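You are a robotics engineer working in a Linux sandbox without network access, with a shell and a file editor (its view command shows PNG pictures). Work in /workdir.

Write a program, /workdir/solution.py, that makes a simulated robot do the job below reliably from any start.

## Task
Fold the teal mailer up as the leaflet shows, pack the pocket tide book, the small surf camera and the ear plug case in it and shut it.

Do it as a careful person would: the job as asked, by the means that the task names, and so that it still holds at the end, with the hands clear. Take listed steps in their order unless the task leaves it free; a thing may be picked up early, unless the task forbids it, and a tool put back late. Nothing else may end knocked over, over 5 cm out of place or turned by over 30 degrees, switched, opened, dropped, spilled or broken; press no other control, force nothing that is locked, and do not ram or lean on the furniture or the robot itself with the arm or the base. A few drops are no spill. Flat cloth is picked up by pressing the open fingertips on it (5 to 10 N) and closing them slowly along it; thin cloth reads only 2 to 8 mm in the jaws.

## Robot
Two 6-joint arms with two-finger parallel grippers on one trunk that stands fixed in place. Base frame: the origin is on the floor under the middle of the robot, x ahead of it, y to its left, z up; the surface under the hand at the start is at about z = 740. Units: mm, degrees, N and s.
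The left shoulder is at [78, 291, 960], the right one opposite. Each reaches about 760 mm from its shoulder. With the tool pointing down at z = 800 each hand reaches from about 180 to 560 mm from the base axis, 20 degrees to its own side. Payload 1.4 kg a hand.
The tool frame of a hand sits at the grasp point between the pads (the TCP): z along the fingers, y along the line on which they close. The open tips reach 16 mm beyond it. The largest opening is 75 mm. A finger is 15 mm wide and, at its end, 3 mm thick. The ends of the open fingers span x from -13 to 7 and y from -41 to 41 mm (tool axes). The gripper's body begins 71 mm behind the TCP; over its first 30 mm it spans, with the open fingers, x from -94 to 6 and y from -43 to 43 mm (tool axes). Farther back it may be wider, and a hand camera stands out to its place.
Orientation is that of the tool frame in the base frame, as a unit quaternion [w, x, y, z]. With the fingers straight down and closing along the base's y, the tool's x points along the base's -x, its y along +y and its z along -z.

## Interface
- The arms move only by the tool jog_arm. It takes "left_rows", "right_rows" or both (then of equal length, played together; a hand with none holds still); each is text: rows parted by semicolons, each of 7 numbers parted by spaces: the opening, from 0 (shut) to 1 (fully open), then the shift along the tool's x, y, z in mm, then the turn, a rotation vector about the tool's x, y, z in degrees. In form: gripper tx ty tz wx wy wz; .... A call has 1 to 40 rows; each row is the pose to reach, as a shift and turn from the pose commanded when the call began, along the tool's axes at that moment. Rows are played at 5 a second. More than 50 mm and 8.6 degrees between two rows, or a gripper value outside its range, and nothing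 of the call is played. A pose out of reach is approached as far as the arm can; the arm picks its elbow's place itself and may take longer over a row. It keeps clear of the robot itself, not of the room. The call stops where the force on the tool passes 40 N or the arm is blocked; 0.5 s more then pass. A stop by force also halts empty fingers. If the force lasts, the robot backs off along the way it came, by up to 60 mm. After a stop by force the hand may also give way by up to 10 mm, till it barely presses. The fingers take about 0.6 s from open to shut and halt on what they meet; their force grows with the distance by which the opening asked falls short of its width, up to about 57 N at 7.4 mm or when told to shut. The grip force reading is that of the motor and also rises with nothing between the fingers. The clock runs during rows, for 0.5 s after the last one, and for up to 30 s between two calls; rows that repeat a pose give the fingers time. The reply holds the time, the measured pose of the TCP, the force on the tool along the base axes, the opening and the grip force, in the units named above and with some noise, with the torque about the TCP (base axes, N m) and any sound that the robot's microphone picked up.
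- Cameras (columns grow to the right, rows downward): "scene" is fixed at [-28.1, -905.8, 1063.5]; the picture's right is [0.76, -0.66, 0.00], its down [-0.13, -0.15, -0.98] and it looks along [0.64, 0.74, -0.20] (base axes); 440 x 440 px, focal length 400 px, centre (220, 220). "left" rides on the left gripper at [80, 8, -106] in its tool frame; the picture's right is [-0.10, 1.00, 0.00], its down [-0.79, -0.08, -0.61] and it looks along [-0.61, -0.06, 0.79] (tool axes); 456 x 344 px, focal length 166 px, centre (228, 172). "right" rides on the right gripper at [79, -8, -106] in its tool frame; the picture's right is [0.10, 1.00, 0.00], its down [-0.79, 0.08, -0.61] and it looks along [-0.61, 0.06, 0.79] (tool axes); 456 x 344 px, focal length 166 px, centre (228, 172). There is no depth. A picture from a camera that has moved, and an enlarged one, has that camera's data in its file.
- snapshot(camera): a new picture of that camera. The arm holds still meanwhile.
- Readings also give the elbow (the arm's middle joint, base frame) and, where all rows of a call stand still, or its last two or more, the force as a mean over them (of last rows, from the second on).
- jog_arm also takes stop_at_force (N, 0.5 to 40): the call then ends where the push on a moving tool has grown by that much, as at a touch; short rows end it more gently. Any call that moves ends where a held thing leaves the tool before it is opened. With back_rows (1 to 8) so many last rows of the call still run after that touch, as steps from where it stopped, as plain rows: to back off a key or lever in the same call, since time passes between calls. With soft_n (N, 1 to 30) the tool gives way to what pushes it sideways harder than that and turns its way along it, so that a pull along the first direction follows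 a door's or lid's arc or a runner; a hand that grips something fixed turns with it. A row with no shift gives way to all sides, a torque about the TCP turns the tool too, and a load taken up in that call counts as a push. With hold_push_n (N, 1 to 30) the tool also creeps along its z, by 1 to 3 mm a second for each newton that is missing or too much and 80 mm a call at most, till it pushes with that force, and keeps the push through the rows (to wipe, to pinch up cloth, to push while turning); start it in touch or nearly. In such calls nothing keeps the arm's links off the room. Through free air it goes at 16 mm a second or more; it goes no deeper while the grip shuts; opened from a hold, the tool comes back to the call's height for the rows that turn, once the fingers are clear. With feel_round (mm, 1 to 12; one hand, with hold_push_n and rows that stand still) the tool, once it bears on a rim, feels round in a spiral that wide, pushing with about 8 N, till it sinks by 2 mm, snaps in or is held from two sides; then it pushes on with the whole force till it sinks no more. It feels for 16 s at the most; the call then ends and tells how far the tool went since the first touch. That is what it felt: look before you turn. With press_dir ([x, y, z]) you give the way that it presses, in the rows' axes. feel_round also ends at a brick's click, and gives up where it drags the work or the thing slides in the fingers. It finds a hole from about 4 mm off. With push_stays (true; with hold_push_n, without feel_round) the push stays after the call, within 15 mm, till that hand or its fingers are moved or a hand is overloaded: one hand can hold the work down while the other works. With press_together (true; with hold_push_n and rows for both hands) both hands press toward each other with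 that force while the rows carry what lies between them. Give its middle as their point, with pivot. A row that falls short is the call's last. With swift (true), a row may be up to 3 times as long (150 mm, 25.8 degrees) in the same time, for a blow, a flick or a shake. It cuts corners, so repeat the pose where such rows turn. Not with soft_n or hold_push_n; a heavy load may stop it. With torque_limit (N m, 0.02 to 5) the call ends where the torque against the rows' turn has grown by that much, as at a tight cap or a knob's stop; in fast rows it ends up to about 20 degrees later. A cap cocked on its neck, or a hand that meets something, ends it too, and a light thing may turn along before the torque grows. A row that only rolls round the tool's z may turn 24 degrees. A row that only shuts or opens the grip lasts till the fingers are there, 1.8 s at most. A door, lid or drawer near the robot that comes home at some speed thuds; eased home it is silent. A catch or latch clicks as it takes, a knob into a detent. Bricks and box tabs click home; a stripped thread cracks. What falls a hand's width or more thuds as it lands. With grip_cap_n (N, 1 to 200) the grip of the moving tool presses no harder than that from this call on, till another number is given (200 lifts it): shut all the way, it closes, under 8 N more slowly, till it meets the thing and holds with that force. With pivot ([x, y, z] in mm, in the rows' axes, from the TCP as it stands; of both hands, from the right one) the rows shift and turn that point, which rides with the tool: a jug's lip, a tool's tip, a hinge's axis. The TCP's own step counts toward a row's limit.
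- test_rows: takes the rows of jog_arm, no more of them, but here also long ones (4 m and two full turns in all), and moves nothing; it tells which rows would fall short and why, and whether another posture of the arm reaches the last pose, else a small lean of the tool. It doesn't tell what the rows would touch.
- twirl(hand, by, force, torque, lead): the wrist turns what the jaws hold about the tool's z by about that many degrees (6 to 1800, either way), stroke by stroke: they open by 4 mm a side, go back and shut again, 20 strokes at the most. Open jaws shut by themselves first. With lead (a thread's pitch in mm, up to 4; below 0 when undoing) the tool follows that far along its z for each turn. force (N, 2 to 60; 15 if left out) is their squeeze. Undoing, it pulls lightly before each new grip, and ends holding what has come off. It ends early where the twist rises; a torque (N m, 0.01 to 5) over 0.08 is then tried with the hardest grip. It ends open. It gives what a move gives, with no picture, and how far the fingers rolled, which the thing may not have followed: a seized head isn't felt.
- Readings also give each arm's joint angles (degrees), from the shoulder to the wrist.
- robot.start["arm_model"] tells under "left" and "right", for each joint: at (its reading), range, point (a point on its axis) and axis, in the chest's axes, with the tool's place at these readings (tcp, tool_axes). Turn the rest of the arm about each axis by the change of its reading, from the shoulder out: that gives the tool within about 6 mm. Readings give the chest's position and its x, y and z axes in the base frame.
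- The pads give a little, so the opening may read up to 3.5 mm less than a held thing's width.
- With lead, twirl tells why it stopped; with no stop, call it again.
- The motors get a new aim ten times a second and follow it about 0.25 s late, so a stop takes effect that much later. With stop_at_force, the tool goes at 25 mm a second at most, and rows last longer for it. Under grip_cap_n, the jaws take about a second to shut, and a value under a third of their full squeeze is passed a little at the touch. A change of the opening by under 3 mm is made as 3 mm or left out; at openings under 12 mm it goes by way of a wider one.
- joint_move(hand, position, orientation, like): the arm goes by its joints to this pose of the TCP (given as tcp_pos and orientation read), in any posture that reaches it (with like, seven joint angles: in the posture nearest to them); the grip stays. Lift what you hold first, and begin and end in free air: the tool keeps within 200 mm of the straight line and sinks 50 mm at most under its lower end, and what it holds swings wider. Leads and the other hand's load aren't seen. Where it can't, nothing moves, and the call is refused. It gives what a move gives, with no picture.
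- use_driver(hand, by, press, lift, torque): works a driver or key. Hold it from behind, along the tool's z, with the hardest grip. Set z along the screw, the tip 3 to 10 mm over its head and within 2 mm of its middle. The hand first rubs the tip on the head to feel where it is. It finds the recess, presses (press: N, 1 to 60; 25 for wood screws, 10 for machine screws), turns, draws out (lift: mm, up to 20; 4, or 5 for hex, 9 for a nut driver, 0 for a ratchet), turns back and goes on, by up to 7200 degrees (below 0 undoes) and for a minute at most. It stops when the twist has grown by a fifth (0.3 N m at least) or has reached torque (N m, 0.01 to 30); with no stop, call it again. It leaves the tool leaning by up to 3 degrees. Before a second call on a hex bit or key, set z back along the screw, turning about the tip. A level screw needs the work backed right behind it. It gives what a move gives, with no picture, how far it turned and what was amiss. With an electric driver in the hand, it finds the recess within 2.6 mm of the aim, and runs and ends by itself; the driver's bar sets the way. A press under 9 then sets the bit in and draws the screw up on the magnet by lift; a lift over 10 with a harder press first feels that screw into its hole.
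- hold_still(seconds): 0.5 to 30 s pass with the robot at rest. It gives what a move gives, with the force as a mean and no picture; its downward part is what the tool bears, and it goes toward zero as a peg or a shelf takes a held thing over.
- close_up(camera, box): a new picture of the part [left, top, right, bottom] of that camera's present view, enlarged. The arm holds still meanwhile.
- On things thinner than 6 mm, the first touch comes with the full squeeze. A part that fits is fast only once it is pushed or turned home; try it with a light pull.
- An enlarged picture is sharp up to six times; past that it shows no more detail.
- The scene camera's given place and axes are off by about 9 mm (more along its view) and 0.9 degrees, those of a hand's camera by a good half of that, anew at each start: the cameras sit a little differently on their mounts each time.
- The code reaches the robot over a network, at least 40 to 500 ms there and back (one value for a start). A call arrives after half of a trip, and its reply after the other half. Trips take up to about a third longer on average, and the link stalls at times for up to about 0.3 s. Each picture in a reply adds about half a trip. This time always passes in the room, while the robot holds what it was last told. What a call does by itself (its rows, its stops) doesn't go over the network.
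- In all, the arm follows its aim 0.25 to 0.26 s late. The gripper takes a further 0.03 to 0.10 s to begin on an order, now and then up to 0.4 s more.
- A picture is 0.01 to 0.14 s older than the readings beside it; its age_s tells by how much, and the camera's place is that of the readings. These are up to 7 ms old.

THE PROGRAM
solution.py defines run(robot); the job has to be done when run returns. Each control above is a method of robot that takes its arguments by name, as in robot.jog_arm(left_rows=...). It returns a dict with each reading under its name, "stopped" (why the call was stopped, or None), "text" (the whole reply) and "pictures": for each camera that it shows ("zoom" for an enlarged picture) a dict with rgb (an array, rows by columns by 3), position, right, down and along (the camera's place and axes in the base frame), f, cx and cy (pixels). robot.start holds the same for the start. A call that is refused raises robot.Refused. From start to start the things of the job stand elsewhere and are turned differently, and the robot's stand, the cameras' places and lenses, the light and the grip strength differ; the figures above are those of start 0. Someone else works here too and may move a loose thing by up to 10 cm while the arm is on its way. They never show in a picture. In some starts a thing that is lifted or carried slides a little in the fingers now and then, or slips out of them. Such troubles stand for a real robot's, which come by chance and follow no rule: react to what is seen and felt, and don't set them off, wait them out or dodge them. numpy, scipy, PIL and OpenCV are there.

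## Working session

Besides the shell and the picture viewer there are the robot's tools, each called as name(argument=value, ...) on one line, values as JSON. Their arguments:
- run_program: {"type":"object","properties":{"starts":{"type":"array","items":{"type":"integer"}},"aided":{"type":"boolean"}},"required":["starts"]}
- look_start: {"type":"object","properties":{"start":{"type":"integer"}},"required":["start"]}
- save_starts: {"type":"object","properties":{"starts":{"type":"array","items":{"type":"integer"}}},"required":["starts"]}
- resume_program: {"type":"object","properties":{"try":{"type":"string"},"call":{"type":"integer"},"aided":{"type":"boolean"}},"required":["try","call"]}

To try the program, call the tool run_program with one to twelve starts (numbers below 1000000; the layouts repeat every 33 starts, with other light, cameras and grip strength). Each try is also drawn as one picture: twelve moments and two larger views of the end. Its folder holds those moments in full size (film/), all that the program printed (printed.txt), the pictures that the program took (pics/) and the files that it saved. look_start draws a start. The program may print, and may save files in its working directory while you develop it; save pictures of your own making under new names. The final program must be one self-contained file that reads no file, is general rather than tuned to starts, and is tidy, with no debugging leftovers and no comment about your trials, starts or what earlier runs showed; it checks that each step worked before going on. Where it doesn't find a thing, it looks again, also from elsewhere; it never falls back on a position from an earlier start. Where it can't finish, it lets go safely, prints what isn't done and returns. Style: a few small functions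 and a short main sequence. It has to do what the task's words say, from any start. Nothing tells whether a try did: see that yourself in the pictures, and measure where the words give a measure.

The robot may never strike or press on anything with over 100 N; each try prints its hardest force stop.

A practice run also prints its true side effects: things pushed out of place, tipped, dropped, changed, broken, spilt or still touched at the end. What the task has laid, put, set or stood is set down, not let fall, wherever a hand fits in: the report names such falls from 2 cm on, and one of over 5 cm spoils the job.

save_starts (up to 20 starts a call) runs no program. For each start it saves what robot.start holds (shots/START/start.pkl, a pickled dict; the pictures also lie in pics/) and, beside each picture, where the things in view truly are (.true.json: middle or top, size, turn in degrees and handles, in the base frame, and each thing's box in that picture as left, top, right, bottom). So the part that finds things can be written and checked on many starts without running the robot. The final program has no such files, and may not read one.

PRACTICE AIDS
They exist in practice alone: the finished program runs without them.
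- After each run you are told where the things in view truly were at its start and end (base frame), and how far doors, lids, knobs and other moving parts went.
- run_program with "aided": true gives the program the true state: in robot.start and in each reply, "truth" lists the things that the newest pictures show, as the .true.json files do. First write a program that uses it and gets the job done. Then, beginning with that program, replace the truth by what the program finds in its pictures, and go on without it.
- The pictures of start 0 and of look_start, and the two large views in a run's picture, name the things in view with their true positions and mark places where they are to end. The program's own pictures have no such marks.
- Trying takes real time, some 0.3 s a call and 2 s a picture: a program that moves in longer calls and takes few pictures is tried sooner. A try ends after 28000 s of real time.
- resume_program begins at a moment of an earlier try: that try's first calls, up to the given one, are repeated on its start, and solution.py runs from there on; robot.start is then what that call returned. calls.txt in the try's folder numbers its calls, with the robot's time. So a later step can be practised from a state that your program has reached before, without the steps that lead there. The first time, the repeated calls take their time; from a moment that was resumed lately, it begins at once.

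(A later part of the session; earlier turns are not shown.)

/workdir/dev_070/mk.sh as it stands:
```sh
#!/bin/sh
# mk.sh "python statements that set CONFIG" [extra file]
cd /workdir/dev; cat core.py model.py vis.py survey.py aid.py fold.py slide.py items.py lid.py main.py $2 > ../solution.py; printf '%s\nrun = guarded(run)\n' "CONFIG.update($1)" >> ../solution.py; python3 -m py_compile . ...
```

```bash
cd /workdir/dev; cat vis.py survey.py
```

```text
# ---------------------------------------------------------------- seeing

WHOLE, UPPER = (0, 0, 456, 344), (114, 0, 342, 172)     # parts of a hand camera's view; the upper is free of the hand


def camera_pose(picture):
    return pose(np.array([picture["right"], picture["down"], picture["along"]]).T, picture["position"])


class View:
    """A picture and the place from which it was taken."""

    def __init__(self, picture, at):
        self.rgb = np.array(picture["rgb"], np.float32)
        self.f, self.centre, self.at = picture["f"], vec(picture["cx"], picture["cy"]) - 0.5, at

    def pixels(self, points, at=None):
        local = apply(inv(self.at if at is None else at), points)
        return self.centre + self.f * local[..., :2] / np.maximum(local[..., 2:], 1e-3)

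    def colours(self, pixels):
        """Colours at a 2-D array of pixels; NaN outside of the picture and on the hand."""
        pixels = np.clip(pixels, -9, 9999).astype(np.float32)
        return cv2.remap(self.rgb, pixels[..., 0], pixels[..., 1], cv2.INTER_LINEAR, borderValue=(np.nan,) * 3)

    def on_plane(self, pixel, z):
        ray = self.at[:3, :3] @ vec(*(pixel - self.centre) / self.f, 1)
        return self.at[:3, 3] + ray * (z - self.at[2, 3]) / ray[2]


def look(arm, part=WHOLE):
    """What a hand's camera sees, with the hand itself blanked out."""
    if part == WHOLE:
        reply = arm.robot.snapshot(camera=arm.name)
    else:
        reply = arm.robot.close_up(camera=arm.name, box=list(part))
    picture = reply["pictures"][arm.name if part == WHOLE else "zoom"]
    q = inverse(arm.side, camera_pose(picture) @ inv(arm.stated))
    view = View(picture, arm.camera(q))
    view.arm, view.q = arm, q
    finger = vec((8, -3, 3), (-6, -3, 3), (8, 6, 3), (-6, 6, 3), (10, -3, -78), (-95, -3, -78), (10, 28, -78), (10, 20, -50))
    palm = [(x, y, -75) for x, y in ((12, -64), (12, 64), (-400, -300), (-400, 300))]
    for shape in (palm, *[(finger + Y * arm.width / 2) * (1, side, 1) for side in (1, -1)]):
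        cv2.fillConvexPoly(view.rgb, cv2.convexHull(view.pixels(shape, arm.lens).astype(np.int32)), (np.nan,) * 3)
    return view if keep(view, reply) else view


def tealness(rgb):
    return (rgb[..., 1] - rgb[..., 0]) / (rgb[..., 1] + rgb[..., 0] + 20)


def sight_fingers(arm, zooms):
    """Set the camera's place on the hand by where the ends of the open fingers show in enlarged pictures."""
    view = View(zooms[0], arm.stated)
    light = cv2.GaussianBlur(np.max([np.asarray(zoom["rgb"], np.float32).max(2) for zoom in zooms], 0), (0, 0), 1)
    labels = cv2.connectedComponents((light < 0.6 * np.percentile(light, 5) + 0.4 * np.median(light)).astype(np.uint8))[1]
    ends, found = vec((4.5, -38.4, 0), (4.5, 38.4, 0)), []
    for half in np.array_split(labels[-1], 2):
        rows, columns = np.nonzero(labels == np.bincount(half[half > 0], minlength=1).argmax())
        found.append((columns[rows <= rows.min() + 1].mean(), rows.min()))
    fit = least_squares(lambda shift: (view.pixels(ends + shift) - found).ravel(), np.zeros(3))
    note("sight", fit.x, fit.fun)
    if np.linalg.norm(fit.x) > 26 or np.abs(fit.fun).max() > 5:
        raise Trouble(f"the {arm.name} camera does not show its fingers")
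    arm.lens = pose(p=-fit.x) @ arm.stated


def depth(eye, points, mailer):
    """How far behind each point the line of sight through it first meets the mailer."""
    first = np.full(len(points), np.inf)
    for name, T in mailer.poses().items():
        shape, start, ends = PANELS[name][3], apply(inv(T), eye), apply(inv(T), points)
        share = (BOARD / 2 * (1 + np.sign(start[2])) - start[2]) / (ends[:, 2] - start[2] + 1e-9)
        at = start[:2] + share[:, None] * (ends[:, :2] - start[:2])
        sides = np.roll(shape, -1, 0)[:, :2] - shape[:, :2]
        cross = sides[:, 0] * (at[:, None, 1] - shape[:, 1]) - sides[:, 1] * (at[:, None, 0] - shape[:, 0])
        first = np.where((share > 0) & (np.all(cross >= 0, 1) | np.all(cross <= 0, 1)), np.minimum(first, share), first)
    return (first - 1) * np.linalg.norm(points - eye, axis=1)


def trace(view, mailer, span):
    """Match the panels' edges to borders of teal at most span pixels off.

    For each rim point: its place on the face in view, the border's pixel and normal, and the evidence (-1 to 1)."""
    eye = view.at[:3, 3]
    points, above = rim(mailer, np.array([RIM, RIM + Z]))
    face = RIM + np.sign(np.sum((above - points) * (eye - points), 1))[:, None] * Z * BOARD / 2
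    pixels, along, within = view.pixels(rim(mailer, np.array([face, face + np.cross(RIM_OUT, Z), face - 4 * RIM_OUT])))
    normals = (along - pixels)[:, ::-1] * (1, -1)
    normals *= np.sign(np.sum(normals * (pixels - within), 1))[:, None] / (np.linalg.norm(normals, axis=1, keepdims=True) + 1e-9)
    width = max(int(span * 0.7), 4)
    steps = np.arange(-2 * span - width, 2 * span + width) / 2 + 0.25
    colours = view.colours(pixels[:, None] + steps[:, None] * normals[:, None])
    before, beyond = depth(eye, np.concatenate(rim(mailer, np.array([face - RIM_OUT, face + 5 * RIM_OUT]))), mailer).reshape(2, -1)
    seen = ~np.isnan(colours).any((1, 2)) & (before > -3) & (beyond > 8)
    means = np.lib.stride_tricks.sliding_window_view(np.nan_to_num(colours), width, 1).mean(-1)
    inner, outer = means[:, :-width], means[:, width:]
    offsets = np.arange(-2 * span, 2 * span + 1) / 2
    drop = np.clip((tealness(inner) - tealness(outer) - 0.08) / 0.1, 0, 1) * (tealness(inner) > 0.08)
    step = np.maximum((inner - outer) @ vec(-1, 1, 0), 0) * drop
    best = (step * (1 - 0.7 * (offsets / span) ** 2)).argmax(1)
    peak = np.maximum(step - 0.7 * step[np.arange(len(best)), best, None], 0) * (np.abs(offsets - offsets[best, None]) <= width / 2)
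    offset = peak @ offsets / (peak.sum(1) + 1e-9)
    evidence = drop[np.arange(len(best)), best] * (1 - (offset / span) ** 2) - (tealness(inner).max(1) < 0.08)
    return face, pixels + offset[:, None] * normals, normals, evidence * seen


def misses(view, mailer, traced, at):
    """By how many pixels the edges miss the borders that they were matched to."""
    face, found, normals, evidence = traced
    return np.sum((view.pixels(rim(mailer, face), at) - found) * normals, 1)[evidence > 0.2]


def place_camera(view, mailer):
    """Find where the camera truly is by the mailer's edges; tell whether they then fit well."""
    for span in (24, 14, 8, 5, 3):
        traced = trace(view, mailer, span)
        if np.sum(traced[3] > 0.2) < 60:
            return False
        fit = least_squares(lambda x: misses(view, mailer, traced, view.at @ small(x)), np.zeros(6), loss="cauchy", f_scale=span / 6)
        view.at = view.at @ small(fit.x)
    return np.mean(np.abs(fit.fun) < 1) > 0.55 and np.sum(traced[3] < -0.5) < 0.15 * len(fit.fun)


def refine(views, mailer, creases, spans):
    """Fit the mailer's place and these creases to the nearest borders, letting each camera shift a little."""
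    names, told = ["x", "y", "yaw", *creases], [view.at for view in views]
    start = np.r_[[mailer[name] for name in names], np.zeros(6 * len(views))]
    spread, x = np.r_[[15] * len(names), [2, 2, 2, 0.3, 0.3, 0.3] * len(views)], 0 * start

    def settle(x):
        for view, at, by in zip(views, told, x[len(names):].reshape(-1, 6)):
            view.at = at @ small(by)
        return mailer.but(dict(zip(names, start + x)))

    def misfit(x):
        moved = settle(x)
        miss = np.concatenate([misses(view, moved, traced, view.at) for view, traced in zip(views, traces)])
        return np.r_[x / spread, np.arctan(miss / 2) * 0.6]

    for span in spans:
        traces = [trace(view, settle(x), span) for view in views]
        x = least_squares(misfit, x, x_scale=spread, max_nfev=10).x
    return settle(x)


def agreement(views, mailer, span=5):
    return sum(trace(view, mailer, span)[3].sum() for view in views)


def cover(views, mailer):
    """By how many pixels the teal outweighs the rest within the mailer's silhouette."""
    shapes, total = mailer.shapes().values(), 0
    for view in views:
        mask = np.zeros(view.teal.shape, np.uint8)
        for shape in shapes:
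            cv2.fillConvexPoly(mask, (np.clip(view.pixels(shape), -3000, 3000) * 8).astype(np.int32), 1, shift=4)
        total += 4 * view.teal[mask > 0].sum()
    return total


def climb(views, mailer, names, steps):
    """Change these of the mailer's measures, by ever smaller steps, while its silhouette fits better."""
    best = cover(views, mailer)
    for step in steps:
        before = -np.inf
        while best > before + 50:
            before = best
            for name in names:
                for change in vec(step, -step) * (1 if name in ("x", "y") else 0.5):
                    moved = mailer.but({name: mailer[name] + change})
                    score = cover(views, moved)
                    if score > best + 15:
                        best, mailer = score, moved
                        break
    return mailer


def scan(views, mailer, name):
    """The angle of a crease, over its whole range, that fits best."""
    trials = [mailer.but({name: angle}) for angle in range(-20, 130 if name == "tuck" or "ear" in name[0] or name[0] == "wing" else 101, 3)]
    return max(trials, key=lambda m: cover(views, m) / 40 + agreement(views, m) - abs(m[name] - mailer[name]) / 50)


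def fit_mailer(views, before, expected):
    """The mailer's place and the angles of the creases that were to change to the expected ones."""
    place, creases = ["x", "y", "yaw"], list(expected)
    for view in views:
        view.teal = np.nan_to_num(np.clip((tealness(view.rgb[::2, ::2]) - 0.06) / 0.06, -1, 1))
    fits = []
    for start in (before.but(expected), before)[:1 + bool(creases)]:
        mailer = climb(views, start, place, (32, 16, 8))
        for name in creases:
            mailer = max((mailer.but({name: angle}) for angle in (mailer[name], *range(0, 91, 15))), key=lambda m: cover(views, m) // 500)
        fits.append(climb(views, mailer, place + creases, (8, 4, 2)))
    mailer = max(fits, key=lambda m: cover(views, m) + 300 * (m is fits[0]))
    own = [climb([view], mailer, place[:2], (4, 2, 1)) for view in views]
    mailer = mailer.but({name: np.mean([each[name] for each in own]) for name in place[:2]})
    for view, each in zip(views, own):
        view.at = mailer.frame @ inv(each.frame) @ view.at
    mailer = refine(views, mailer, [], (6,))
    for name in creases:
        mailer = scan(views, mailer, name)
    return refine(views, mailer, creases, (6, 4))


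def table_map(views, feature, z, step):
    """Mean of a colour feature over the views, on a grid at height z: rows along x from 100, columns along y from -700."""
    grid = np.stack(np.meshgrid(np.arange(100, 850, step), np.arange(-700, 900, step), [z], indexing="ij"), -1)[:, :, 0]
    colours = np.array([view.colours(view.pixels(grid)) for view in views])
    seen = ~np.isnan(colours[..., 0])
    return (np.sum(feature(np.nan_to_num(colours)) * seen, 0) / (seen.sum(0) + 0.1)).astype(np.float32)


def find_blank(views, step=5):
    """The flat blank's place: where its shape best covers what is teal."""
    teal = table_map(views, lambda rgb: np.clip((tealness(rgb) - 0.06) / 0.08, -1, 1), TABLE + BOARD, step)
    teal, best = np.pad(teal, 64), (-np.inf,)
    for yaw in range(-180, 180, 4):
        stencil = np.zeros((129, 129), np.uint8)
        for shape in Mailer(0, 0, yaw).shapes().values():
            cv2.fillConvexPoly(stencil, np.round(shape[:, 1::-1] / step + 64).astype(np.int32), 1)
        stencil = 2.0 * stencil - cv2.dilate(stencil, np.ones((9, 9)))
        _, score, _, (column, row) = cv2.minMaxLoc(cv2.matchTemplate(teal, stencil.astype(np.float32), cv2.TM_CCORR))
        best = max(best, (score / np.abs(stencil).sum(), 100 + row * step, column * step - 700, yaw))
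    return Mailer(*best[1:]) if best[0] > 0.25 else None


def calibrate(arms, views, mailer):
    """Fit both arms' errors and the blank's place to views whose cameras were placed by the blank."""
    spread = vec(*[3] * 6, 3, 3, 3, 0.7, 0.7, 0.7, 0.5, 0.5, 0.5, 3, 3, 4)

    def misfit(x):
        blank, both = on_table(*x[:3]) @ inv(mailer.frame), x[3:].reshape(2, -1)
        rest = list(both / spread)
        for view in views:
            errors = both[arms.index(view.arm)]
            miss = inv(blank @ view.at @ inv(pose(turn(errors[12:15])) @ view.arm.lens)) @ view.arm.true_pose(view.q, errors)
            rest += [miss[:3, 3] / 1.2, turn_of(miss[:3, :3]) / 0.4]
        return np.concatenate(rest)

    fit = least_squares(misfit, np.r_[mailer["x"], mailer["y"], mailer["yaw"], arms[0].errors, arms[1].errors], loss="soft_l1", f_scale=1.5)
    for arm, errors in zip(arms, fit.x[3:].reshape(2, -1)):
        arm.errors = errors
        arm.aim = arm.at
    note("calibration", len(views), fit.x[3:21], fit.x[21:], fit.fun[36:].reshape(-1, 6).std(0) * [1.2, 1.2, 1.2, .4, .4, .4])
    return Mailer(*fit.x[:3])
def slanted(side, lean, pitch=0, roll=0):
    """Fingers down, leaning in from the arm's own side, tipped forward by pitch and rolled."""
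    return turn(-side * lean * X) @ turn(-pitch * Y) @ turn(-side * roll * Z) @ FLIP


def park(arm):
    T = pose(slanted(arm.side, 0, 5), (270, 380 * arm.side, 975))
    if np.abs(arm.aim - T).max() > 0.1:
        arm.jump(T, 0.5)


def overview(arm):
    """Three pictures that show all of the table on the arm's side."""
    views = []
    for pitch, x, z in ((-12, 290, 920), (20, 440, 1000)):
        arm.jump(pose(slanted(arm.side, 0, pitch), (x, 310 * arm.side, z)))
        views.append(look(arm))
    park(arm)
    arm.wait(0.7)
    return views + [look(arm)]


def viewpoint(arm, mailer, height=0):
    """A pose from which the camera looks down on the mailer, at a point this high above its floor."""
    R = turn(-35 * arm.side * Z) @ slanted(arm.side, 0, 14 + height / 7)
    x, y = np.clip((mailer["x"], mailer["y"]), (300, -150), (560, 300))
    return pose(R, (x - 55, y + 37 * arm.side, TABLE + 268))


def calibration_views(arm, mailer):
    """Look at the flat blank from many postures."""
    middle = np.clip(apply(mailer.frame, (0, 60, 0)), (360, -40, 0), (470, 120, 999))
    poses = [pose(slanted(arm.side, lean, pitch, roll), middle + vec(*shift) * (1, arm.side, 1)) for lean, pitch, roll, shift in (
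        (0, 0, 0, (-90, 60, 180)), (25, 20, 0, (-40, 0, 130)), (0, 25, 50, (-20, 70, 150)), (15, 0, 100, (0, 40, 140)),
        (50, 0, 85, (20, 20, 130)), (40, -10, 40, (-40, 60, 110)), (65, 15, 0, (-50, 90, 100)), (35, 0, -25, (-70, 10, 130)))]
    views, zooms = [], []
    arm.move((arm.aim, 75), rest=3)
    for T in poses + [viewpoint(arm, Mailer(*middle[:2], 0))]:
        arm.jump(T)
        zooms.append(arm.robot.close_up(camera=arm.name, box=[150, 102, 306, 220])["pictures"]["zoom"])
        views.append(look(arm))
    park(arm)
    sight_fingers(arm, zooms)
    return views


def wood_colour(views):
    """The colour of the bare table."""
    rgb = np.stack([table_map(views, lambda rgb: rgb[..., channel], TABLE, 8)[35:60, 20:160] for channel in range(3)], -1)
    return np.median(rgb[tealness(rgb) < -0.03], 0)


def is_wood(rgb, wood):
    red, green, blue = np.moveaxis(rgb / wood, -1, 0)
    return (red > 0.68) & (np.abs(green - red) < 0.2) & (blue < red + 0.35)


def table_edge(views, wood):
    """How far ahead the table begins."""
    bare = table_map(views, lambda rgb: np.where(tealness(rgb) > 0.08, 0, is_wood(rgb, wood) - 0.5), TABLE, 4)[:75]
    return 104 + 4 * np.cumsum(bare[:, 110:290].sum(1)).argmin()


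def survey(arms):
    """Find the flat blank and the table's edge, and calibrate both arms."""
    for arm in arms:
        arm.stated = arm.lens = inv(arm.sensed) @ camera_pose(arm.robot.start["pictures"][arm.name])
        park(arm)
    wide = [view for arm in arms for view in overview(arm)]
    mailer = find_blank(wide)
    if mailer is None:
        raise Trouble("the mailer is not in sight")
    views = [view for arm in arms for view in calibration_views(arm, mailer)]
    for _ in range(2):
        placed = [view for view in views if place_camera(view, mailer)]
        mailer = calibrate(arms, placed, mailer)
        for view in views + wide:
            view.at = view.arm.camera(view.q)
    if min(sum(view.arm is arm for view in placed) for arm in arms) < 6:
        raise Trouble("the mailer did not show clearly")
    return mailer, wide
```

```bash
cd /workdir/dev; cat items.py lid.py slide.py
```

```text
# ---------------------------------------------------------------- the things to pack

SIZES = {"book": (80, 52, 16), "case": (46, 46, 18), "camera": (58, 40, 24)}
# width in the jaws, the hand's pitch and lean, and where it goes down in the mailer and is slid to
PACKING = {"book": (52, 32, 10, (2, -34), (5, -43)),
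           "case": (46, 42, 0, (18, 28), (29, 28)),
           "camera": (58, 18, 0, (-23, 24), (-21, 24))}


def has_colour(name, rgb, wood):
    """Which pixels have a thing's colour, judged beside that of the table."""
    red, green, blue = np.moveaxis(np.nan_to_num(rgb / wood, nan=1), -1, 0)
    if name == "book":
        return (green < 0.62 * red) & (red > 0.25)
    if name == "case":
        return (blue < 0.55 * green) & (green > 0.7 * red) & (red > 0.3)
    return (red < 0.33) & (green < 0.42) & (green < 2 * red + 0.06)


def spot(name, views, edge, wood):
    """Roughly where a thing lies, or None."""
    step = 3
    colour = table_map(views, lambda rgb: has_colour(name, rgb, wood) * 1.0, TABLE + 12, step)
    bare = table_map(views, lambda rgb: (is_wood(rgb, wood) | (tealness(rgb) > 0.1)) * 1.0, TABLE, step)
    radius = np.hypot(*np.mgrid[-24:25, -24:25]) * step
    disc, ring = [cv2.filter2D(layer, -1, (mask / mask.sum()).astype(np.float32))
                  for layer, mask in ((colour, radius < 22), (bare, (radius > 52) & (radius < 70)))]
    x, y = np.meshgrid(100 + step * np.arange(len(disc)), step * np.arange(disc.shape[1]) - 700, indexing="ij")
    score = disc * np.clip((ring - 0.45) / 0.2, 0, 1) * (x > edge) * (y > -620) * (np.hypot(x - 60, np.abs(y) - 300) < 720)
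    note('  spot', name, '%.2f' % score.max())
    return vec(x.flat[score.argmax()], y.flat[score.argmax()]) if score.max() > 0.1 else None


def locate(name, view, near, wood, floor=TABLE):
    """A thing's place (x, y, yaw) by the outline of its colour near a point, or None."""
    length, width, height = SIZES[name]
    mask = cv2.morphologyEx(has_colour(name, view.rgb, wood).astype(np.uint8), cv2.MORPH_OPEN, np.ones((2, 2)))
    count, labels, stats, middles = cv2.connectedComponentsWithStats(cv2.morphologyEx(mask, cv2.MORPH_CLOSE, np.ones((9, 9))))
    fits = []
    for index in np.argsort(-stats[1:, 4])[:4] + 1:
        middle = view.on_plane(middles[index], floor + height)
        if np.linalg.norm(middle[:2] - near[:2]) > 130:
            continue
        around = np.radians(np.arange(0, 360, 12))
        ways = np.c_[np.cos(around), np.sin(around)]
        shape = ways * 23 if name == "case" else vec(*box(-length / 2, length / 2, -width / 2, width / 2))
        corners = [(*corner, z) for corner in shape for z in (floor - TABLE, floor - TABLE + height)]
        found = (np.argwhere(labels == index)[:, ::-1] @ ways.T).max(0) + 0.5
        scale = np.linalg.norm(view.at[:3, 3] - middle) / view.f
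        for yaw in (0, 45, 90, 135):
            fit = least_squares(lambda place: ((view.pixels(apply(on_table(*place), corners)) @ ways.T).max(0) - found) * scale,
                                (*middle[:2], yaw), loss="soft_l1", max_nfev=25)
            fits.append((np.abs(fit.fun).mean(), *fit.x))
    note("  located", name, vec(*min(fits)) if fits else None)
    return vec(*min(fits)[1:]) if fits and min(fits)[0] < 4 else None


def gripping(arm, point, yaw, pitch, lean=0):
    """The pose with the pads' middle a little above a point."""
    return pose(turn(yaw * Z) @ slanted(arm.side, lean, pitch), point + 9 * Z) @ pose(p=(1, 0, 5))


def grasp(arm, name, place, packing=False):
    """A pose from which the jaws close on a thing, and the thing's width in them; for packing, as it must be held then."""
    x, y, yaw = place
    away = np.degrees(np.arctan2(y - 300 * arm.side, x - 60))
    holds = {"book": [(yaw + by, 52) for by in (0, 180)], "case": [(away + by, 46) for by in (0, 45, -45, 90, -90)],
             "camera": [(yaw + by, 58 if by % 180 else 40) for by in ((90, 270) if packing else (0, 90, 180, 270))]}[name]
    holds.sort(key=lambda hold: abs(wrap(hold[0] - away)))
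    for skew, lean in [(0, 0)] + ([] if packing else [(skew, lean) for skew in (0, 12, -12, 24, -24) for lean in (0, 8, -8)]):
        for pitch in [PACKING[name][1]] if packing else (0, 10, -10, 20, -20, 30, 38, 45):
            for yaw, width in holds:
                T = gripping(arm, vec(x, y, TABLE + abs(lean) / 3), yaw + skew, pitch, lean)
                if arm.reaches(T) and arm.reaches(raised(T, 35)):
                    return T, width
    return None, 0


def hover(arm, T):
    """Look at a pose from a little way back along the fingers."""
    arm.jump(backed(T, 75))
    return look(arm, (114, 20, 342, 192))


def take(arm, name, T, width):
    arm.move((backed(T, 20), 75), speed=80, rest=0)
    arm.move(T, (T, 0), speed=40, rest=4)
    if abs(arm.width - width) > 7:
        raise Trouble(f"the {name} was not between the jaws")
    arm.carrying = True
    arm.move(raised(T, 10), speed=40, rest=0)


def set_down(arm, T):
    arm.move(raised(T, 5), speed=60, rest=0)
    arm.move(T, speed=18)
    arm.carrying = False
    arm.move((T, 75), rest=3)
    lift(arm)


def stow(arm, station, name):
    """Carry the held thing into the mailer and set it down at its place."""
    width, pitch, lean, first, last = PACKING[name]

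    def at(place, z):
        return station.frame @ gripping(arm, vec(*place, BOARD + z + width / 2 * np.sin(np.radians(lean))), 0, pitch, arm.side * lean)

    arm.move(raised(arm.aim, 22), speed=60, rest=0)
    arm.move(at((-40, arm.side * 190), 30), at((-30, arm.side * 170), 80), at(first, 80), speed=150)
    arm.move(at(first, 6), speed=60, rest=0)
    arm.move(at(first, 1), at(last, 0), speed=18)
    arm.carrying = False
    arm.move((at(last, 0), width + 8), rest=3)
    arm.move(at(last, 30), speed=50, rest=0)
    arm.move(at(first, 85), at((-50, arm.side * 170), 110), speed=150, rest=0)


# ---------------------------------------------------------------- the lid

HINGE = vec(54.8, 0, 64.4)      # of the lid, in a station's frame


def forward_by(angle):
    """The direction of a flap that stood upright and is folded toward the front by the angle."""
    return turn(-angle * Y) @ Z


def hold_wall(arm, station, force=12):
    """Grip the side wall near its front end and press the mailer down by it."""
    T = station.hand(arm, (-24, arm.side * 87.4, 38), 0, 50)
    arm.jump(raised(T, 70))
    arm.move((raised(T, 45), 34), rest=0)
    arm.move((T, 34), (T, 0), speed=60, rest=3)
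    arm.move((T, 0, -force * Z), speed=30)


def release_wall(arm):
    arm.move(raised(arm.aim, 0), speed=40, rest=0)
    arm.move((arm.aim, 34), rest=2)
    lift(arm)


def fold_tuck(arm, station, dwell=8):
    """Take the tuck flap between the jaws and turn it about its crease."""
    def at(angle, opening, force=0, out=0):
        crease = station.frame @ pose(turn(-angle * Y), HINGE + 104.7 * Z)
        return crease @ pose(slanted(arm.side, 50, 0, 90), (0, arm.side * 40, 22)) @ pose(p=-out * Z), opening, station.way(force * X)

    arm.jump(at(0, 0, 0, 90)[0])
    arm.move(at(0, 50, 0, 70), at(0, 50), rest=0)
    arm.move(at(0, 0), rest=3)
    arm.move(*[at(angle, 0, 3) for angle in range(10, 81, 10)], speed=100)
    arm.wait(dwell)
    arm.move(*[at(angle, 0) for angle in range(70, 39, -10)], speed=100)
    arm.move(at(40, 50), rest=2)
    arm.move(at(40, 50, 0, 80), rest=0)


def fold_wing(arm, station, peak=155, dwell=8):
    def at(angle, force):
        c, s = np.cos(np.radians(angle)), np.sin(np.radians(angle))
        along, push = vec(-s, arm.side * c, 0), vec(-c, -arm.side * s, 0)
        late = np.clip((angle - 85) / 60, 0, 1)
        slant = (62 - 4 * late, 4 + 6 * late, 0, 45 * late * arm.side)
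        root = vec(HINGE[0] - 1.5 * force * c, arm.side * 79.6, 106)
        return station.hand(arm, root + 40 * along - 5 * push, *slant), 0, station.way(force * push)

    start = station.hand(arm, (HINGE[0] + 30, arm.side * 120, 106), 62, 4)
    arm.jump(raised(backed(start, 70), 10))
    arm.move((backed(start, 50), 0), start, at(-5, 0), rest=0)
    arm.follow(*[at(angle, 2.5) for angle in np.linspace(10, peak, 8)], speed=80)
    arm.wait(dwell)
    arm.move(*[at(angle, 0) for angle in (140, 115, 90, 65)], backed(at(65, 0)[0], 60), speed=110, rest=0)


def shut_lid(arm, station):
    """With one finger on the tuck flap and one behind the lid, lead the flap in behind the front wall."""
    def jaws(front, opening, pitch, force):
        R = turn(-pitch * Y) @ slanted(arm.side, 20, 0, 90)
        return station.frame @ pose(R, front + opening / 2 * forward_by(pitch - 90)), opening, station.way(force)

    def wedging(lid, tuck, pitch, clear, force):
        front = HINGE + 104.7 * forward_by(lid) + 42 * forward_by(lid + tuck) + 2 * forward_by(lid + tuck - 90)
        out = forward_by(lid - 90)
        return jaws(front, min((clear + 1.5 - (front - HINGE) @ out) / (forward_by(pitch - 90) @ out), 72), pitch, force)

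    def pressing(lid, opening, pitch, push):
        rear = HINGE + 72 * forward_by(lid) + 2 * forward_by(lid - 90)
        return jaws(rear - opening * forward_by(pitch - 90), opening, pitch, push * forward_by(lid + 90))

    first = wedging(0, 15, 10, 40, 0 * Z)
    arm.jump(raised(first[0], 25))
    arm.move((raised(first[0], 20), 72), first, rest=0)
    arm.follow(*[wedging(*step[:4], -step[4] * Z) for step in (
        (0, 35, 10, 30, 0), (6, 50, 10, 30, 1.2), (12, 65, 8, 20, 2), (15, 80, 6, 8, 2.5), (17, 95, 4, 0, 3), (18, 110, 3, 0, 3.3),
        (20, 124, 3, 0, 3.3), (20, 124, 3, 0, 3.3))], speed=50)
    angles(arm.robot, 'li', 'tu')
    for lid in (30, 42, 54, 66):
        arm.move(wedging(lid, 124, lid - 17, 0, 1.5 * forward_by(lid + 90) - 1.5 * forward_by(lid)), speed=50); angles(arm.robot, 'li', 'tu', tag=lid)
    arm.move(*[pressing(*step) for step in ((67, 52, 25, 2.5), (68, 72, 20, 2.5), (80, 72, 20, 4), (90, 72, 20, 5), (90, 72, 20, 9))], speed=40)
    arm.wait(4)
    arm.move(raised(arm.aim, 10), speed=30)
    arm.move(raised(arm.aim, 70), speed=60)


# ---------------------------------------------------------------- sliding the flat blank

# pairs of opposite inner corners, each with its way out, and the sense of turning that the pair drives best
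NOTCHES = [((136, -56), (1, -1), (-136, 56), (-1, 1), 1), ((136, 56), (1, 1), (-136, -56), (-1, -1), -1),
           ((78, 218), (1, 0.4), (-136, -56), (-1, -1), -1), ((-78, 218), (-1, 0.4), (136, -56), (1, -1), 1)]


def upright(arm, point):
    """The most upright pose in which the fingers' ends reach a point, if possible with a well bent elbow, or None."""
    away = np.degrees(np.arctan2(point[1] - 300 * arm.side, point[0] - 60))
    for elbow, pitch in [(55, pitch) for pitch in sorted(range(-20, 31, 2), key=abs)] + [(45, 32), (45, 36), (36, 40)]:
        T = pose(turn(0.7 * away * Z) @ slanted(arm.side, 0, pitch), point)
        if arm.reaches(T, elbow) and arm.reaches(raised(T, 45)):
            return T


def squeezing(arms, place, corners, edge, gap=5):
    """Both hands' poses in two opposite corners of the blank, if they can be there."""
    poses = [upright(arm, apply(on_table(*place), (*(corner + gap * vec(*out)), 1.5))) for arm, (corner, out) in zip(arms, corners)]
    if poses[0] is None or poses[1] is None or min(T[0, 3] for T in poses) < edge + 15:
        return None
    apart = poses[0][:3, 3] - poses[1][:3, 3]
    return poses if apart[1] > 0.3 * abs(apart[0]) else None


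def room(place):
    """How far the flat blank stays from the robot's axis."""
    return np.linalg.norm(apply(on_table(*place), RIM)[:, :2], axis=1).min()


def stroke(arms, start, goal, edge):
    """The pair of corners and the blank's places with which it gets nearest to the goal in one go."""
    best = (0, None, None)
    change = vec(goal[0] - start[0], goal[1] - start[1], wrap(goal[2] - start[2]))
    for a, a_out, b, b_out, sense in NOTCHES:
        most = 180 if sense * change[2] > 0 else 50
        for corners in (((a, a_out), (b, b_out)), ((b, b_out), (a, a_out))):
            if squeezing(arms, start, corners, edge, 13) is None:
                continue
            places = [start]
            for part in (change * (1, 1, 0), np.clip(change[2], -most, most) * Z):
                count = int(np.linalg.norm(part * (1, 1, 2.5)) / 12) + 1
                for _ in range(count):
                    place = places[-1] + part / count
                    if squeezing(arms, place, corners, edge) is None or room(place) < min(room(start), 112):
                        break
                    places.append(place)
            gain = np.linalg.norm((places[-1] - start) * (1, 1, 2.5))
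            if gain > best[0] + 10:
                best = (gain, corners, places)
    return best[1:]


def slide(arms, corners, places, edge):
    """Cage the blank between two fingertips in its corners and take it along."""
    for arm, T in zip(arms, squeezing(arms, places[0], corners, edge, 13)):
        touch(arm, T, -3 * Z, above=45)
    rows = {arm: [] for arm in arms}
    for index, place in enumerate(places[:1] + places[1:]):
        poses = squeezing(arms, place, corners, edge)
        for arm, T, other in zip(arms, poses, poses[::-1]):
            drag = 2 * unit(T[:3, 3] - arm.aim[:3, 3] + 1e-3 * X) * (1, 1, 0)
            rows[arm] += arm.plan([(T, 0, drag + unit(other[:3, 3] - T[:3, 3]) - 3 * Z)], 55 if index else 30)
        count = max(len(part) for part in rows.values())
        rows = {arm: part + part[-1:] * (count - len(part)) for arm, part in rows.items()}
    play(rows, rest=2)
    away = squeezing(arms, places[-1], corners, edge - 20, 13) or poses
    play({arm: arm.plan([raised(T, 3)], 40) + arm.plan([raised(T, 45)], 100) for arm, T in zip(arms, away)})
```

```bash
cd /workdir/dev; cat aid.py sm.py rs.sh lg.sh ed.py; ./mk.sh "" && echo built
```

```text
import builtins, pickle
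np.set_printoptions(precision=1, suppress=True, linewidth=200)
_LOG = open('log.txt', 'w')
_LAST = {'calls': 0}
def note(*a, **k):
    builtins.print(*a, **k, file=_LOG); _LOG.flush()
def truth(r):
    t = r.get('truth', [])
    t = t['things'] if isinstance(t, dict) else t
    _LAST.setdefault('things', {}).update({x['name']: x for x in t})
    return {x['name'].replace('teal mailer ', '').replace('teal ', ''): x for x in t}
NAMES = {'front wall': 'front', 'back wall': 'back', 'lid': 'lid', 'tuck flap': 'tuck'}
for _w, _s in (('right', 1), ('left', -1)):
    for _a, _b in (('front ear', 'front ear'), ('back ear', 'back ear'), ('lid wing', 'wing'), ('outer wall', 'outer'), ('wall top', 'top'), ('inner wall', 'inner')):
        NAMES[_w + ' ' + _a] = (_b, _s)
def short(n): return n[:2] if isinstance(n, str) else ('R' if n[1] > 0 else 'L') + ''.join(w[0] for w in n[0].split())
def true_state(r):
    T = truth(r); s = _LAST.setdefault('state', {}); s.update({NAMES[n]: t['now'] for n, t in T.items() if n in NAMES})
    if 'mailer' in T: s.update(x=T['mailer']['centre'][0], y=T['mailer']['centre'][1], yaw=T['mailer']['yaw'])
    return s
def watch(reply, arms):
    _LAST['reply'] = reply; _LAST['t'] = reply['time_s']
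    if not _LAST.get('on'): return
    s = _LAST.get('dot', '') + 't%.0f' % reply['time_s']
    for a in arms:
        s += ' %s%s e%s F%s w%.0f' % (a.name[0], a.at[:3, 3].round(1), (a.at - a.aim)[:3, 3].round(1), np.round(reply[a.name + '_wrist_force']), a.width)
    if len(arms) == 1 and np.linalg.norm(arms[0].other.force) > 5: s += ' H%s' % np.round(reply[arms[0].other.name + '_wrist_force'])
    T = truth(reply)
    if 'mailer' in T:
        m = T['mailer']; now = vec(*m['centre'][:2], m['yaw'], m['tilt'])
        if np.abs(now - _LAST.get('m', 0)).max() > 1.5: _LAST['m'] = now; s += ' M(%.0f %.0f %.0f t%d)' % tuple(now)
    seen = _LAST.setdefault('seen', {})
    for n in NAMES:
        if n in T and abs(T[n]['now'] - seen.get(n, 0)) > 1.5:
            seen[n] = T[n]['now']; s += ' %s%.0f' % (short(NAMES[n]), seen[n])
    for l in reply['text'].split('\n'):
        if not l.startswith(('left_', 'right_', 'time', 'chest', 'truth', 'stops so far')) and 'joints allow' not in l and l.strip(): s += ' |' + l[:400]
    note(s)
def refresh(robot):
    r = _LAST['reply'] = robot.snapshot(camera='scene'); _LAST['on'] = True
    return r
def save_state(arms, mailer):
    pickle.dump(([(a.errors, a.lens) for a in arms], mailer.state), open('state.pkl', 'wb'))

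def boot(robot, path):
    arms = both_arms(robot)
    cal, state = pickle.load(open(path, 'rb'))[:2]
    for a, (e, l) in zip(arms, cal):
        a.errors, a.lens = e, l; a.aim = a.at
    _LAST['on'] = True
    return arms, Mailer(0, 0, 0).but(state)


def gauge(robot, mailer):
    t = true_state(refresh(robot))
    return mailer.frame @ inv(on_table(t['x'], t['y'], t['yaw']))
def aided(G, robot=None):
    t = true_state(refresh(robot) if robot else _LAST['reply'])
    M = G @ on_table(t['x'], t['y'], t['yaw'])
    return Mailer(0, 0, 0).but({**t, 'x': M[0, 3], 'y': M[1, 3], 'yaw': yaw_of(M)})
def boot18(robot):
    arms, m0 = boot(robot, '/workdir/runs/014_start18/state.pkl')
    G = m0.frame @ inv(on_table(433, 79, 175))
    return arms, G, aided(G, robot)
ITEM_NAMES = {'book': 'pocket tide book', 'camera': 'small surf camera', 'case': 'ear plug case'}
def true_item(G, robot, name):
    truth(refresh(robot)); t = _LAST['things'][ITEM_NAMES[name]]
    M = G @ on_table(*t['centre'][:2], t['yaw'])
    return vec(M[0, 3], M[1, 3], yaw_of(M))


def guarded(f):
    def run(robot):
        try: f(robot)
        except Exception as e:
            import traceback
            note(traceback.format_exc()[-700:]); builtins.print('ERR', repr(e)[:200])
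        pickle.dump(list(_LAST.get('things', {}).values()), open('things.pkl', 'wb'))
    return run


def quiet(f, *a, **k):
    before = dict(_LAST.get('seen', {})); note('.>', f.__name__); _LAST['dot'] = '.'
    try: return f(*a, **k)
    finally:
        _LAST['dot'] = ''
        note(f.__name__, 't%.0f' % _LAST['reply']['time_s'], _LAST.get('m'), ' '.join('%s%.0f' % (short(NAMES[n]), v) for n, v in _LAST.get('seen', {}).items() if abs(v - before.get(n, 0)) > 1.5))
def aim_camera(arm, eye, target, up=Z):
    along = unit(target - eye); right = unit(np.cross(along, up)) ; right = -right
    return pose(np.array([right, np.cross(along, right), along]).T, eye) @ inv(arm.lens)
def zoom(arm, point, half=40):
    v = look(arm); u = v.pixels(point)
    arm.robot.close_up(camera=arm.name, box=[int(u[0] - half), int(u[1] - half * .75), int(u[0] + half), int(u[1] + half * .75)])
def angles(robot, *names, tag=''):
    r = robot.snapshot(camera='scene'); T = truth(r)
    note(tag, ' '.join('%s%.1f' % (short(NAMES[n]), T[n]['now']) for n in NAMES if n in T and short(NAMES[n]) in names), [l for l in r['text'].split('\n') if 'ound' in l or 'lick' in l])



CONFIG = dict(truth=False, resume=None, until=None)
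_VIEWS = []
def keep(view, reply):
    _LAST['reply'] = reply; true_state(reply)
    view.n = len(_VIEWS); cv2.imwrite('v%03d.png' % view.n, (np.nan_to_num(view.rgb)[..., ::-1].clip(1, 255) * ~np.isnan(view.rgb)).astype(np.uint8))
    _VIEWS.append(dict(at=view.at, f=view.f, centre=view.centre, arm=view.arm.name, q=view.q))
def true_mailer():
    t = _LAST['state']; M = _LAST['G'] @ on_table(t['x'], t['y'], t['yaw'])
    return Mailer(0, 0, 0).but({**t, 'x': M[0, 3], 'y': M[1, 3], 'yaw': yaw_of(M)})
def record(**k):
    _LAST.setdefault('records', []).append(k); pickle.dump((_VIEWS, _LAST['records']), open('data.pkl', 'wb'))
def surveyed(job):
    t = _LAST.get('state')
    if t and 'x' in t: _LAST['G'] = job.mailer.frame @ inv(on_table(t['x'], t['y'], t['yaw']))
    _LAST['on'] = True; _LAST['dot'] = '.'
    note('edge', job.edge, 'wood', job.wood, 'spots', *[None if p is None else p - (apply(_LAST['G'], _LAST['things'][ITEM_NAMES[n]]['centre'])[:2] if 'G' in _LAST and ITEM_NAMES[n] in _LAST['things'] else 0) for n, p in job.places.items()])
def compare(job, views, fit):
    guess, creases = job.mailer.but(job.coming), list(job.coming)
    t = true_mailer() if 'G' in _LAST else None
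    record(kind='mailer', views=[v.n for v in views], told=[v.arm.camera(v.q) for v in views], guess=guess.state, before=job.mailer.state, coming=job.coming, creases=creases, fit=fit.state, true=t and t.state)
    if t is None:
        note(' see (%.0f %.0f %.0f)' % (fit['x'], fit['y'], fit['yaw']), *['%s%.0f' % (short(n), fit[n]) for n in creases]); return fit
    note(' see (%.0f %.0f %.0f) err(%.0f %.0f %.0f)' % (t['x'], t['y'], t['yaw'], fit['x'] - t['x'], fit['y'] - t['y'], wrap(fit['yaw'] - t['yaw'])), *['%s%.0f/%.0f' % (short(n), t[n], fit[n]) for n in creases])
    return t if CONFIG['truth'] else fit
def item_truth(job, name, place):
    t = _LAST['things'].get(ITEM_NAMES[name])
    if not t or 'G' not in _LAST: return
    p = apply(_LAST['G'], t['centre']); yaw = t['yaw'] + yaw_of(_LAST['G'])
    if place is None: return note('  in box', apply(inv(Station(true_mailer()).frame), p), t['yaw'], t['tilt'])
    record(kind='item', name=name, views=[len(_VIEWS) - 1], true=vec(*p[:2], yaw), fit=place, wood=job.wood)
    note('  err', place[:2] - p[:2], '%.0f' % (wrap(2 * (place[2] - yaw)) / 2))
def staged(job, steps):
    """skips to a saved stage on resume, saves the state before each stage, ends early"""
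    start = 0
    if CONFIG['resume']:
        d, start = CONFIG['resume']; st = pickle.load(open('/workdir/runs/%s/stage%02d.pkl' % (d, start), 'rb'))
        for a, c in zip(job.arms, st['cal']): a.errors, a.lens, a.stated = c; a.aim = a.at
        job.mailer, job.edge, job.wood, job.places = Mailer(0, 0, 0).but(st['mailer']), st['edge'], st['wood'], st['places']
        _LAST.update(st['last']); _LAST['reply'] = job.robot.start
    for k, step in enumerate(steps):
        if k < start: continue
        if CONFIG['until'] and step[0].startswith(CONFIG['until']): return
        if k:
            pickle.dump(dict(cal=[(a.errors, a.lens, a.stated) for a in job.arms], mailer=job.mailer.state, edge=job.edge, wood=job.wood, places=job.places,
                             last={n: v for n, v in _LAST.items() if n not in ('reply', 'records')}), open('stage%02d.pkl' % k, 'wb'))
            note('.stage', k, _LAST['reply'].get('time_s', _LAST['t'] + 0.35))
        yield step
"""sm.py first [last]: what went wrong in these runs"""
import sys,re,glob
a=int(sys.argv[1]); b=int(sys.argv[2]) if len(sys.argv)>2 else 999
for d in sorted(glob.glob('/workdir/runs/*')):
    n=int(d.split('/')[-1][:3])
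    if not a<=n<=b: continue
    try: L=[l.rstrip() for l in open(d+'/log.txt') if not l.startswith('.')]
    except OSError: continue
    out=[];touch=[];last='';box=[];see='';ok='';prev=''
    for l in L:
        l=re.sub(r'\s+',' ',re.sub(r'\.\d*(?=[\] ]|$)','',l) if not l.startswith('  touch') else l).replace('[ ','[').replace(' ]',']').strip()
        if l.startswith('touch'):
            if l.split()[2] in ('-3.0','-5.0'): touch.append((l.split()[1][0],float(l.split()[3])))
        elif l.startswith('see'):
            see=l; m=re.search(r'err\((\S+) (\S+) (\S+)\)',l)
            bad=[p for p in re.findall(r'([A-Za-z]+)(-?\d+)/(-?\d+)',l) if abs(int(p[1])-int(p[2]))>7 and not (p[0][1:]=='o' and int(p[1])==0)]
            if m and (max(abs(int(m[1])),abs(int(m[2])))>5 or bad): out.append('  ?'+l+' after '+ok[:25])
        elif l.startswith('err'):
            v=list(map(int,re.findall(r'-?\d+',l)))
            if max(map(abs,v[:2]))>9: out.append('  ?item '+l+' after '+ok[:25])
        elif l.startswith('in box'): box.append(l[7:])
        elif l.startswith('OK'): ok=l[3:]
        elif l.startswith('AGAIN'): (out.append('  '+l+' | '+see) if not prev.startswith('TROUBLE') else 0)
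        elif l.startswith(('TROUBLE','NOTE')): out.append('  '+l.replace(', approached as far as the arm can','').replace('the force on the tool passed its limit at','')[:135])
        elif l.startswith('edge'): last=l
        elif 'Error' in l: out.append('  '+l[:150])
        prev=l
    tz=' '.join('%s%.0f..%.0f'%(s,min(v),max(v)) for s in 'lr' for v in [[z for a_,z in touch if a_==s]] if v)
    print(d.split('/')[-1],'->',ok,'|',tz,'|',' ; '.join(box)); print(*out,sep='\n') if out else None
#!/bin/sh
# rs.sh RUN -> stage numbers with their call numbers
d=$(ls -d /workdir/runs/$(printf %03d $1)_* | head -1); [ -n "$2" ] && d=$(ls -d /workdir/runs/$(printf %03d $1)_start$2)
python3 - $d <<'P'
import sys,re
d=sys.argv[1]; calls=[(int(l.split()[0]),float(l.split()[1])) for l in open(d+'/calls.txt') if l[0].isdigit()]
out=[]
for l in open(d+'/log.txt'):
    if l.startswith('.stage'):
        k,t=l.split()[1:]; out.append('%s:%d'%(k,min(calls,key=lambda c:abs(c[1]-float(t)))[0]))
print(d.split('/')[-1],*out)
P
#!/bin/sh
# last run's log, compact; ALL=1 shows the quiet lines too
cd /workdir/runs; d=${D:-$(ls | tail -1)}; echo $d; cat $d/log.txt | { [ -n "$ALL" ] && cat || grep -v '^\.'; } | sed -E 's/\.[0-9]([] ])/\1/g; s/([0-9])\.([] ])/\1\2/g; s/  +/ /g; s/\[ /[/g; s/ \]/]/g; s/-0([] ])/0\1/g' | cut -c1-${W:-190} | tail -${1:-40}
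def sub(f,a,b,n=1):
    s=open(f).read(); assert a in s,(f,a); open(f,'w').write(s.replace(a,b) if n==0 else s.replace(a,b,n))
def fn(f,name,new):
    """replace a top-level function (or a method when name starts with spaces)"""
    import re
    s=open(f).read(); ind=len(name)-len(name.lstrip()); a=s.index('\n'+' '*ind+'def '+name.strip()+'(')+1
    m=re.search(r'\n\n+(?= {0,%d}\S)'%ind,s[a:]); b=a+m.start() if m else len(s.rstrip('\n'))
    open(f,'w').write(s[:a]+new.strip('\n')+s[b:] if new.strip() else s[:a]+s[b:].lstrip('\n'))
built
```

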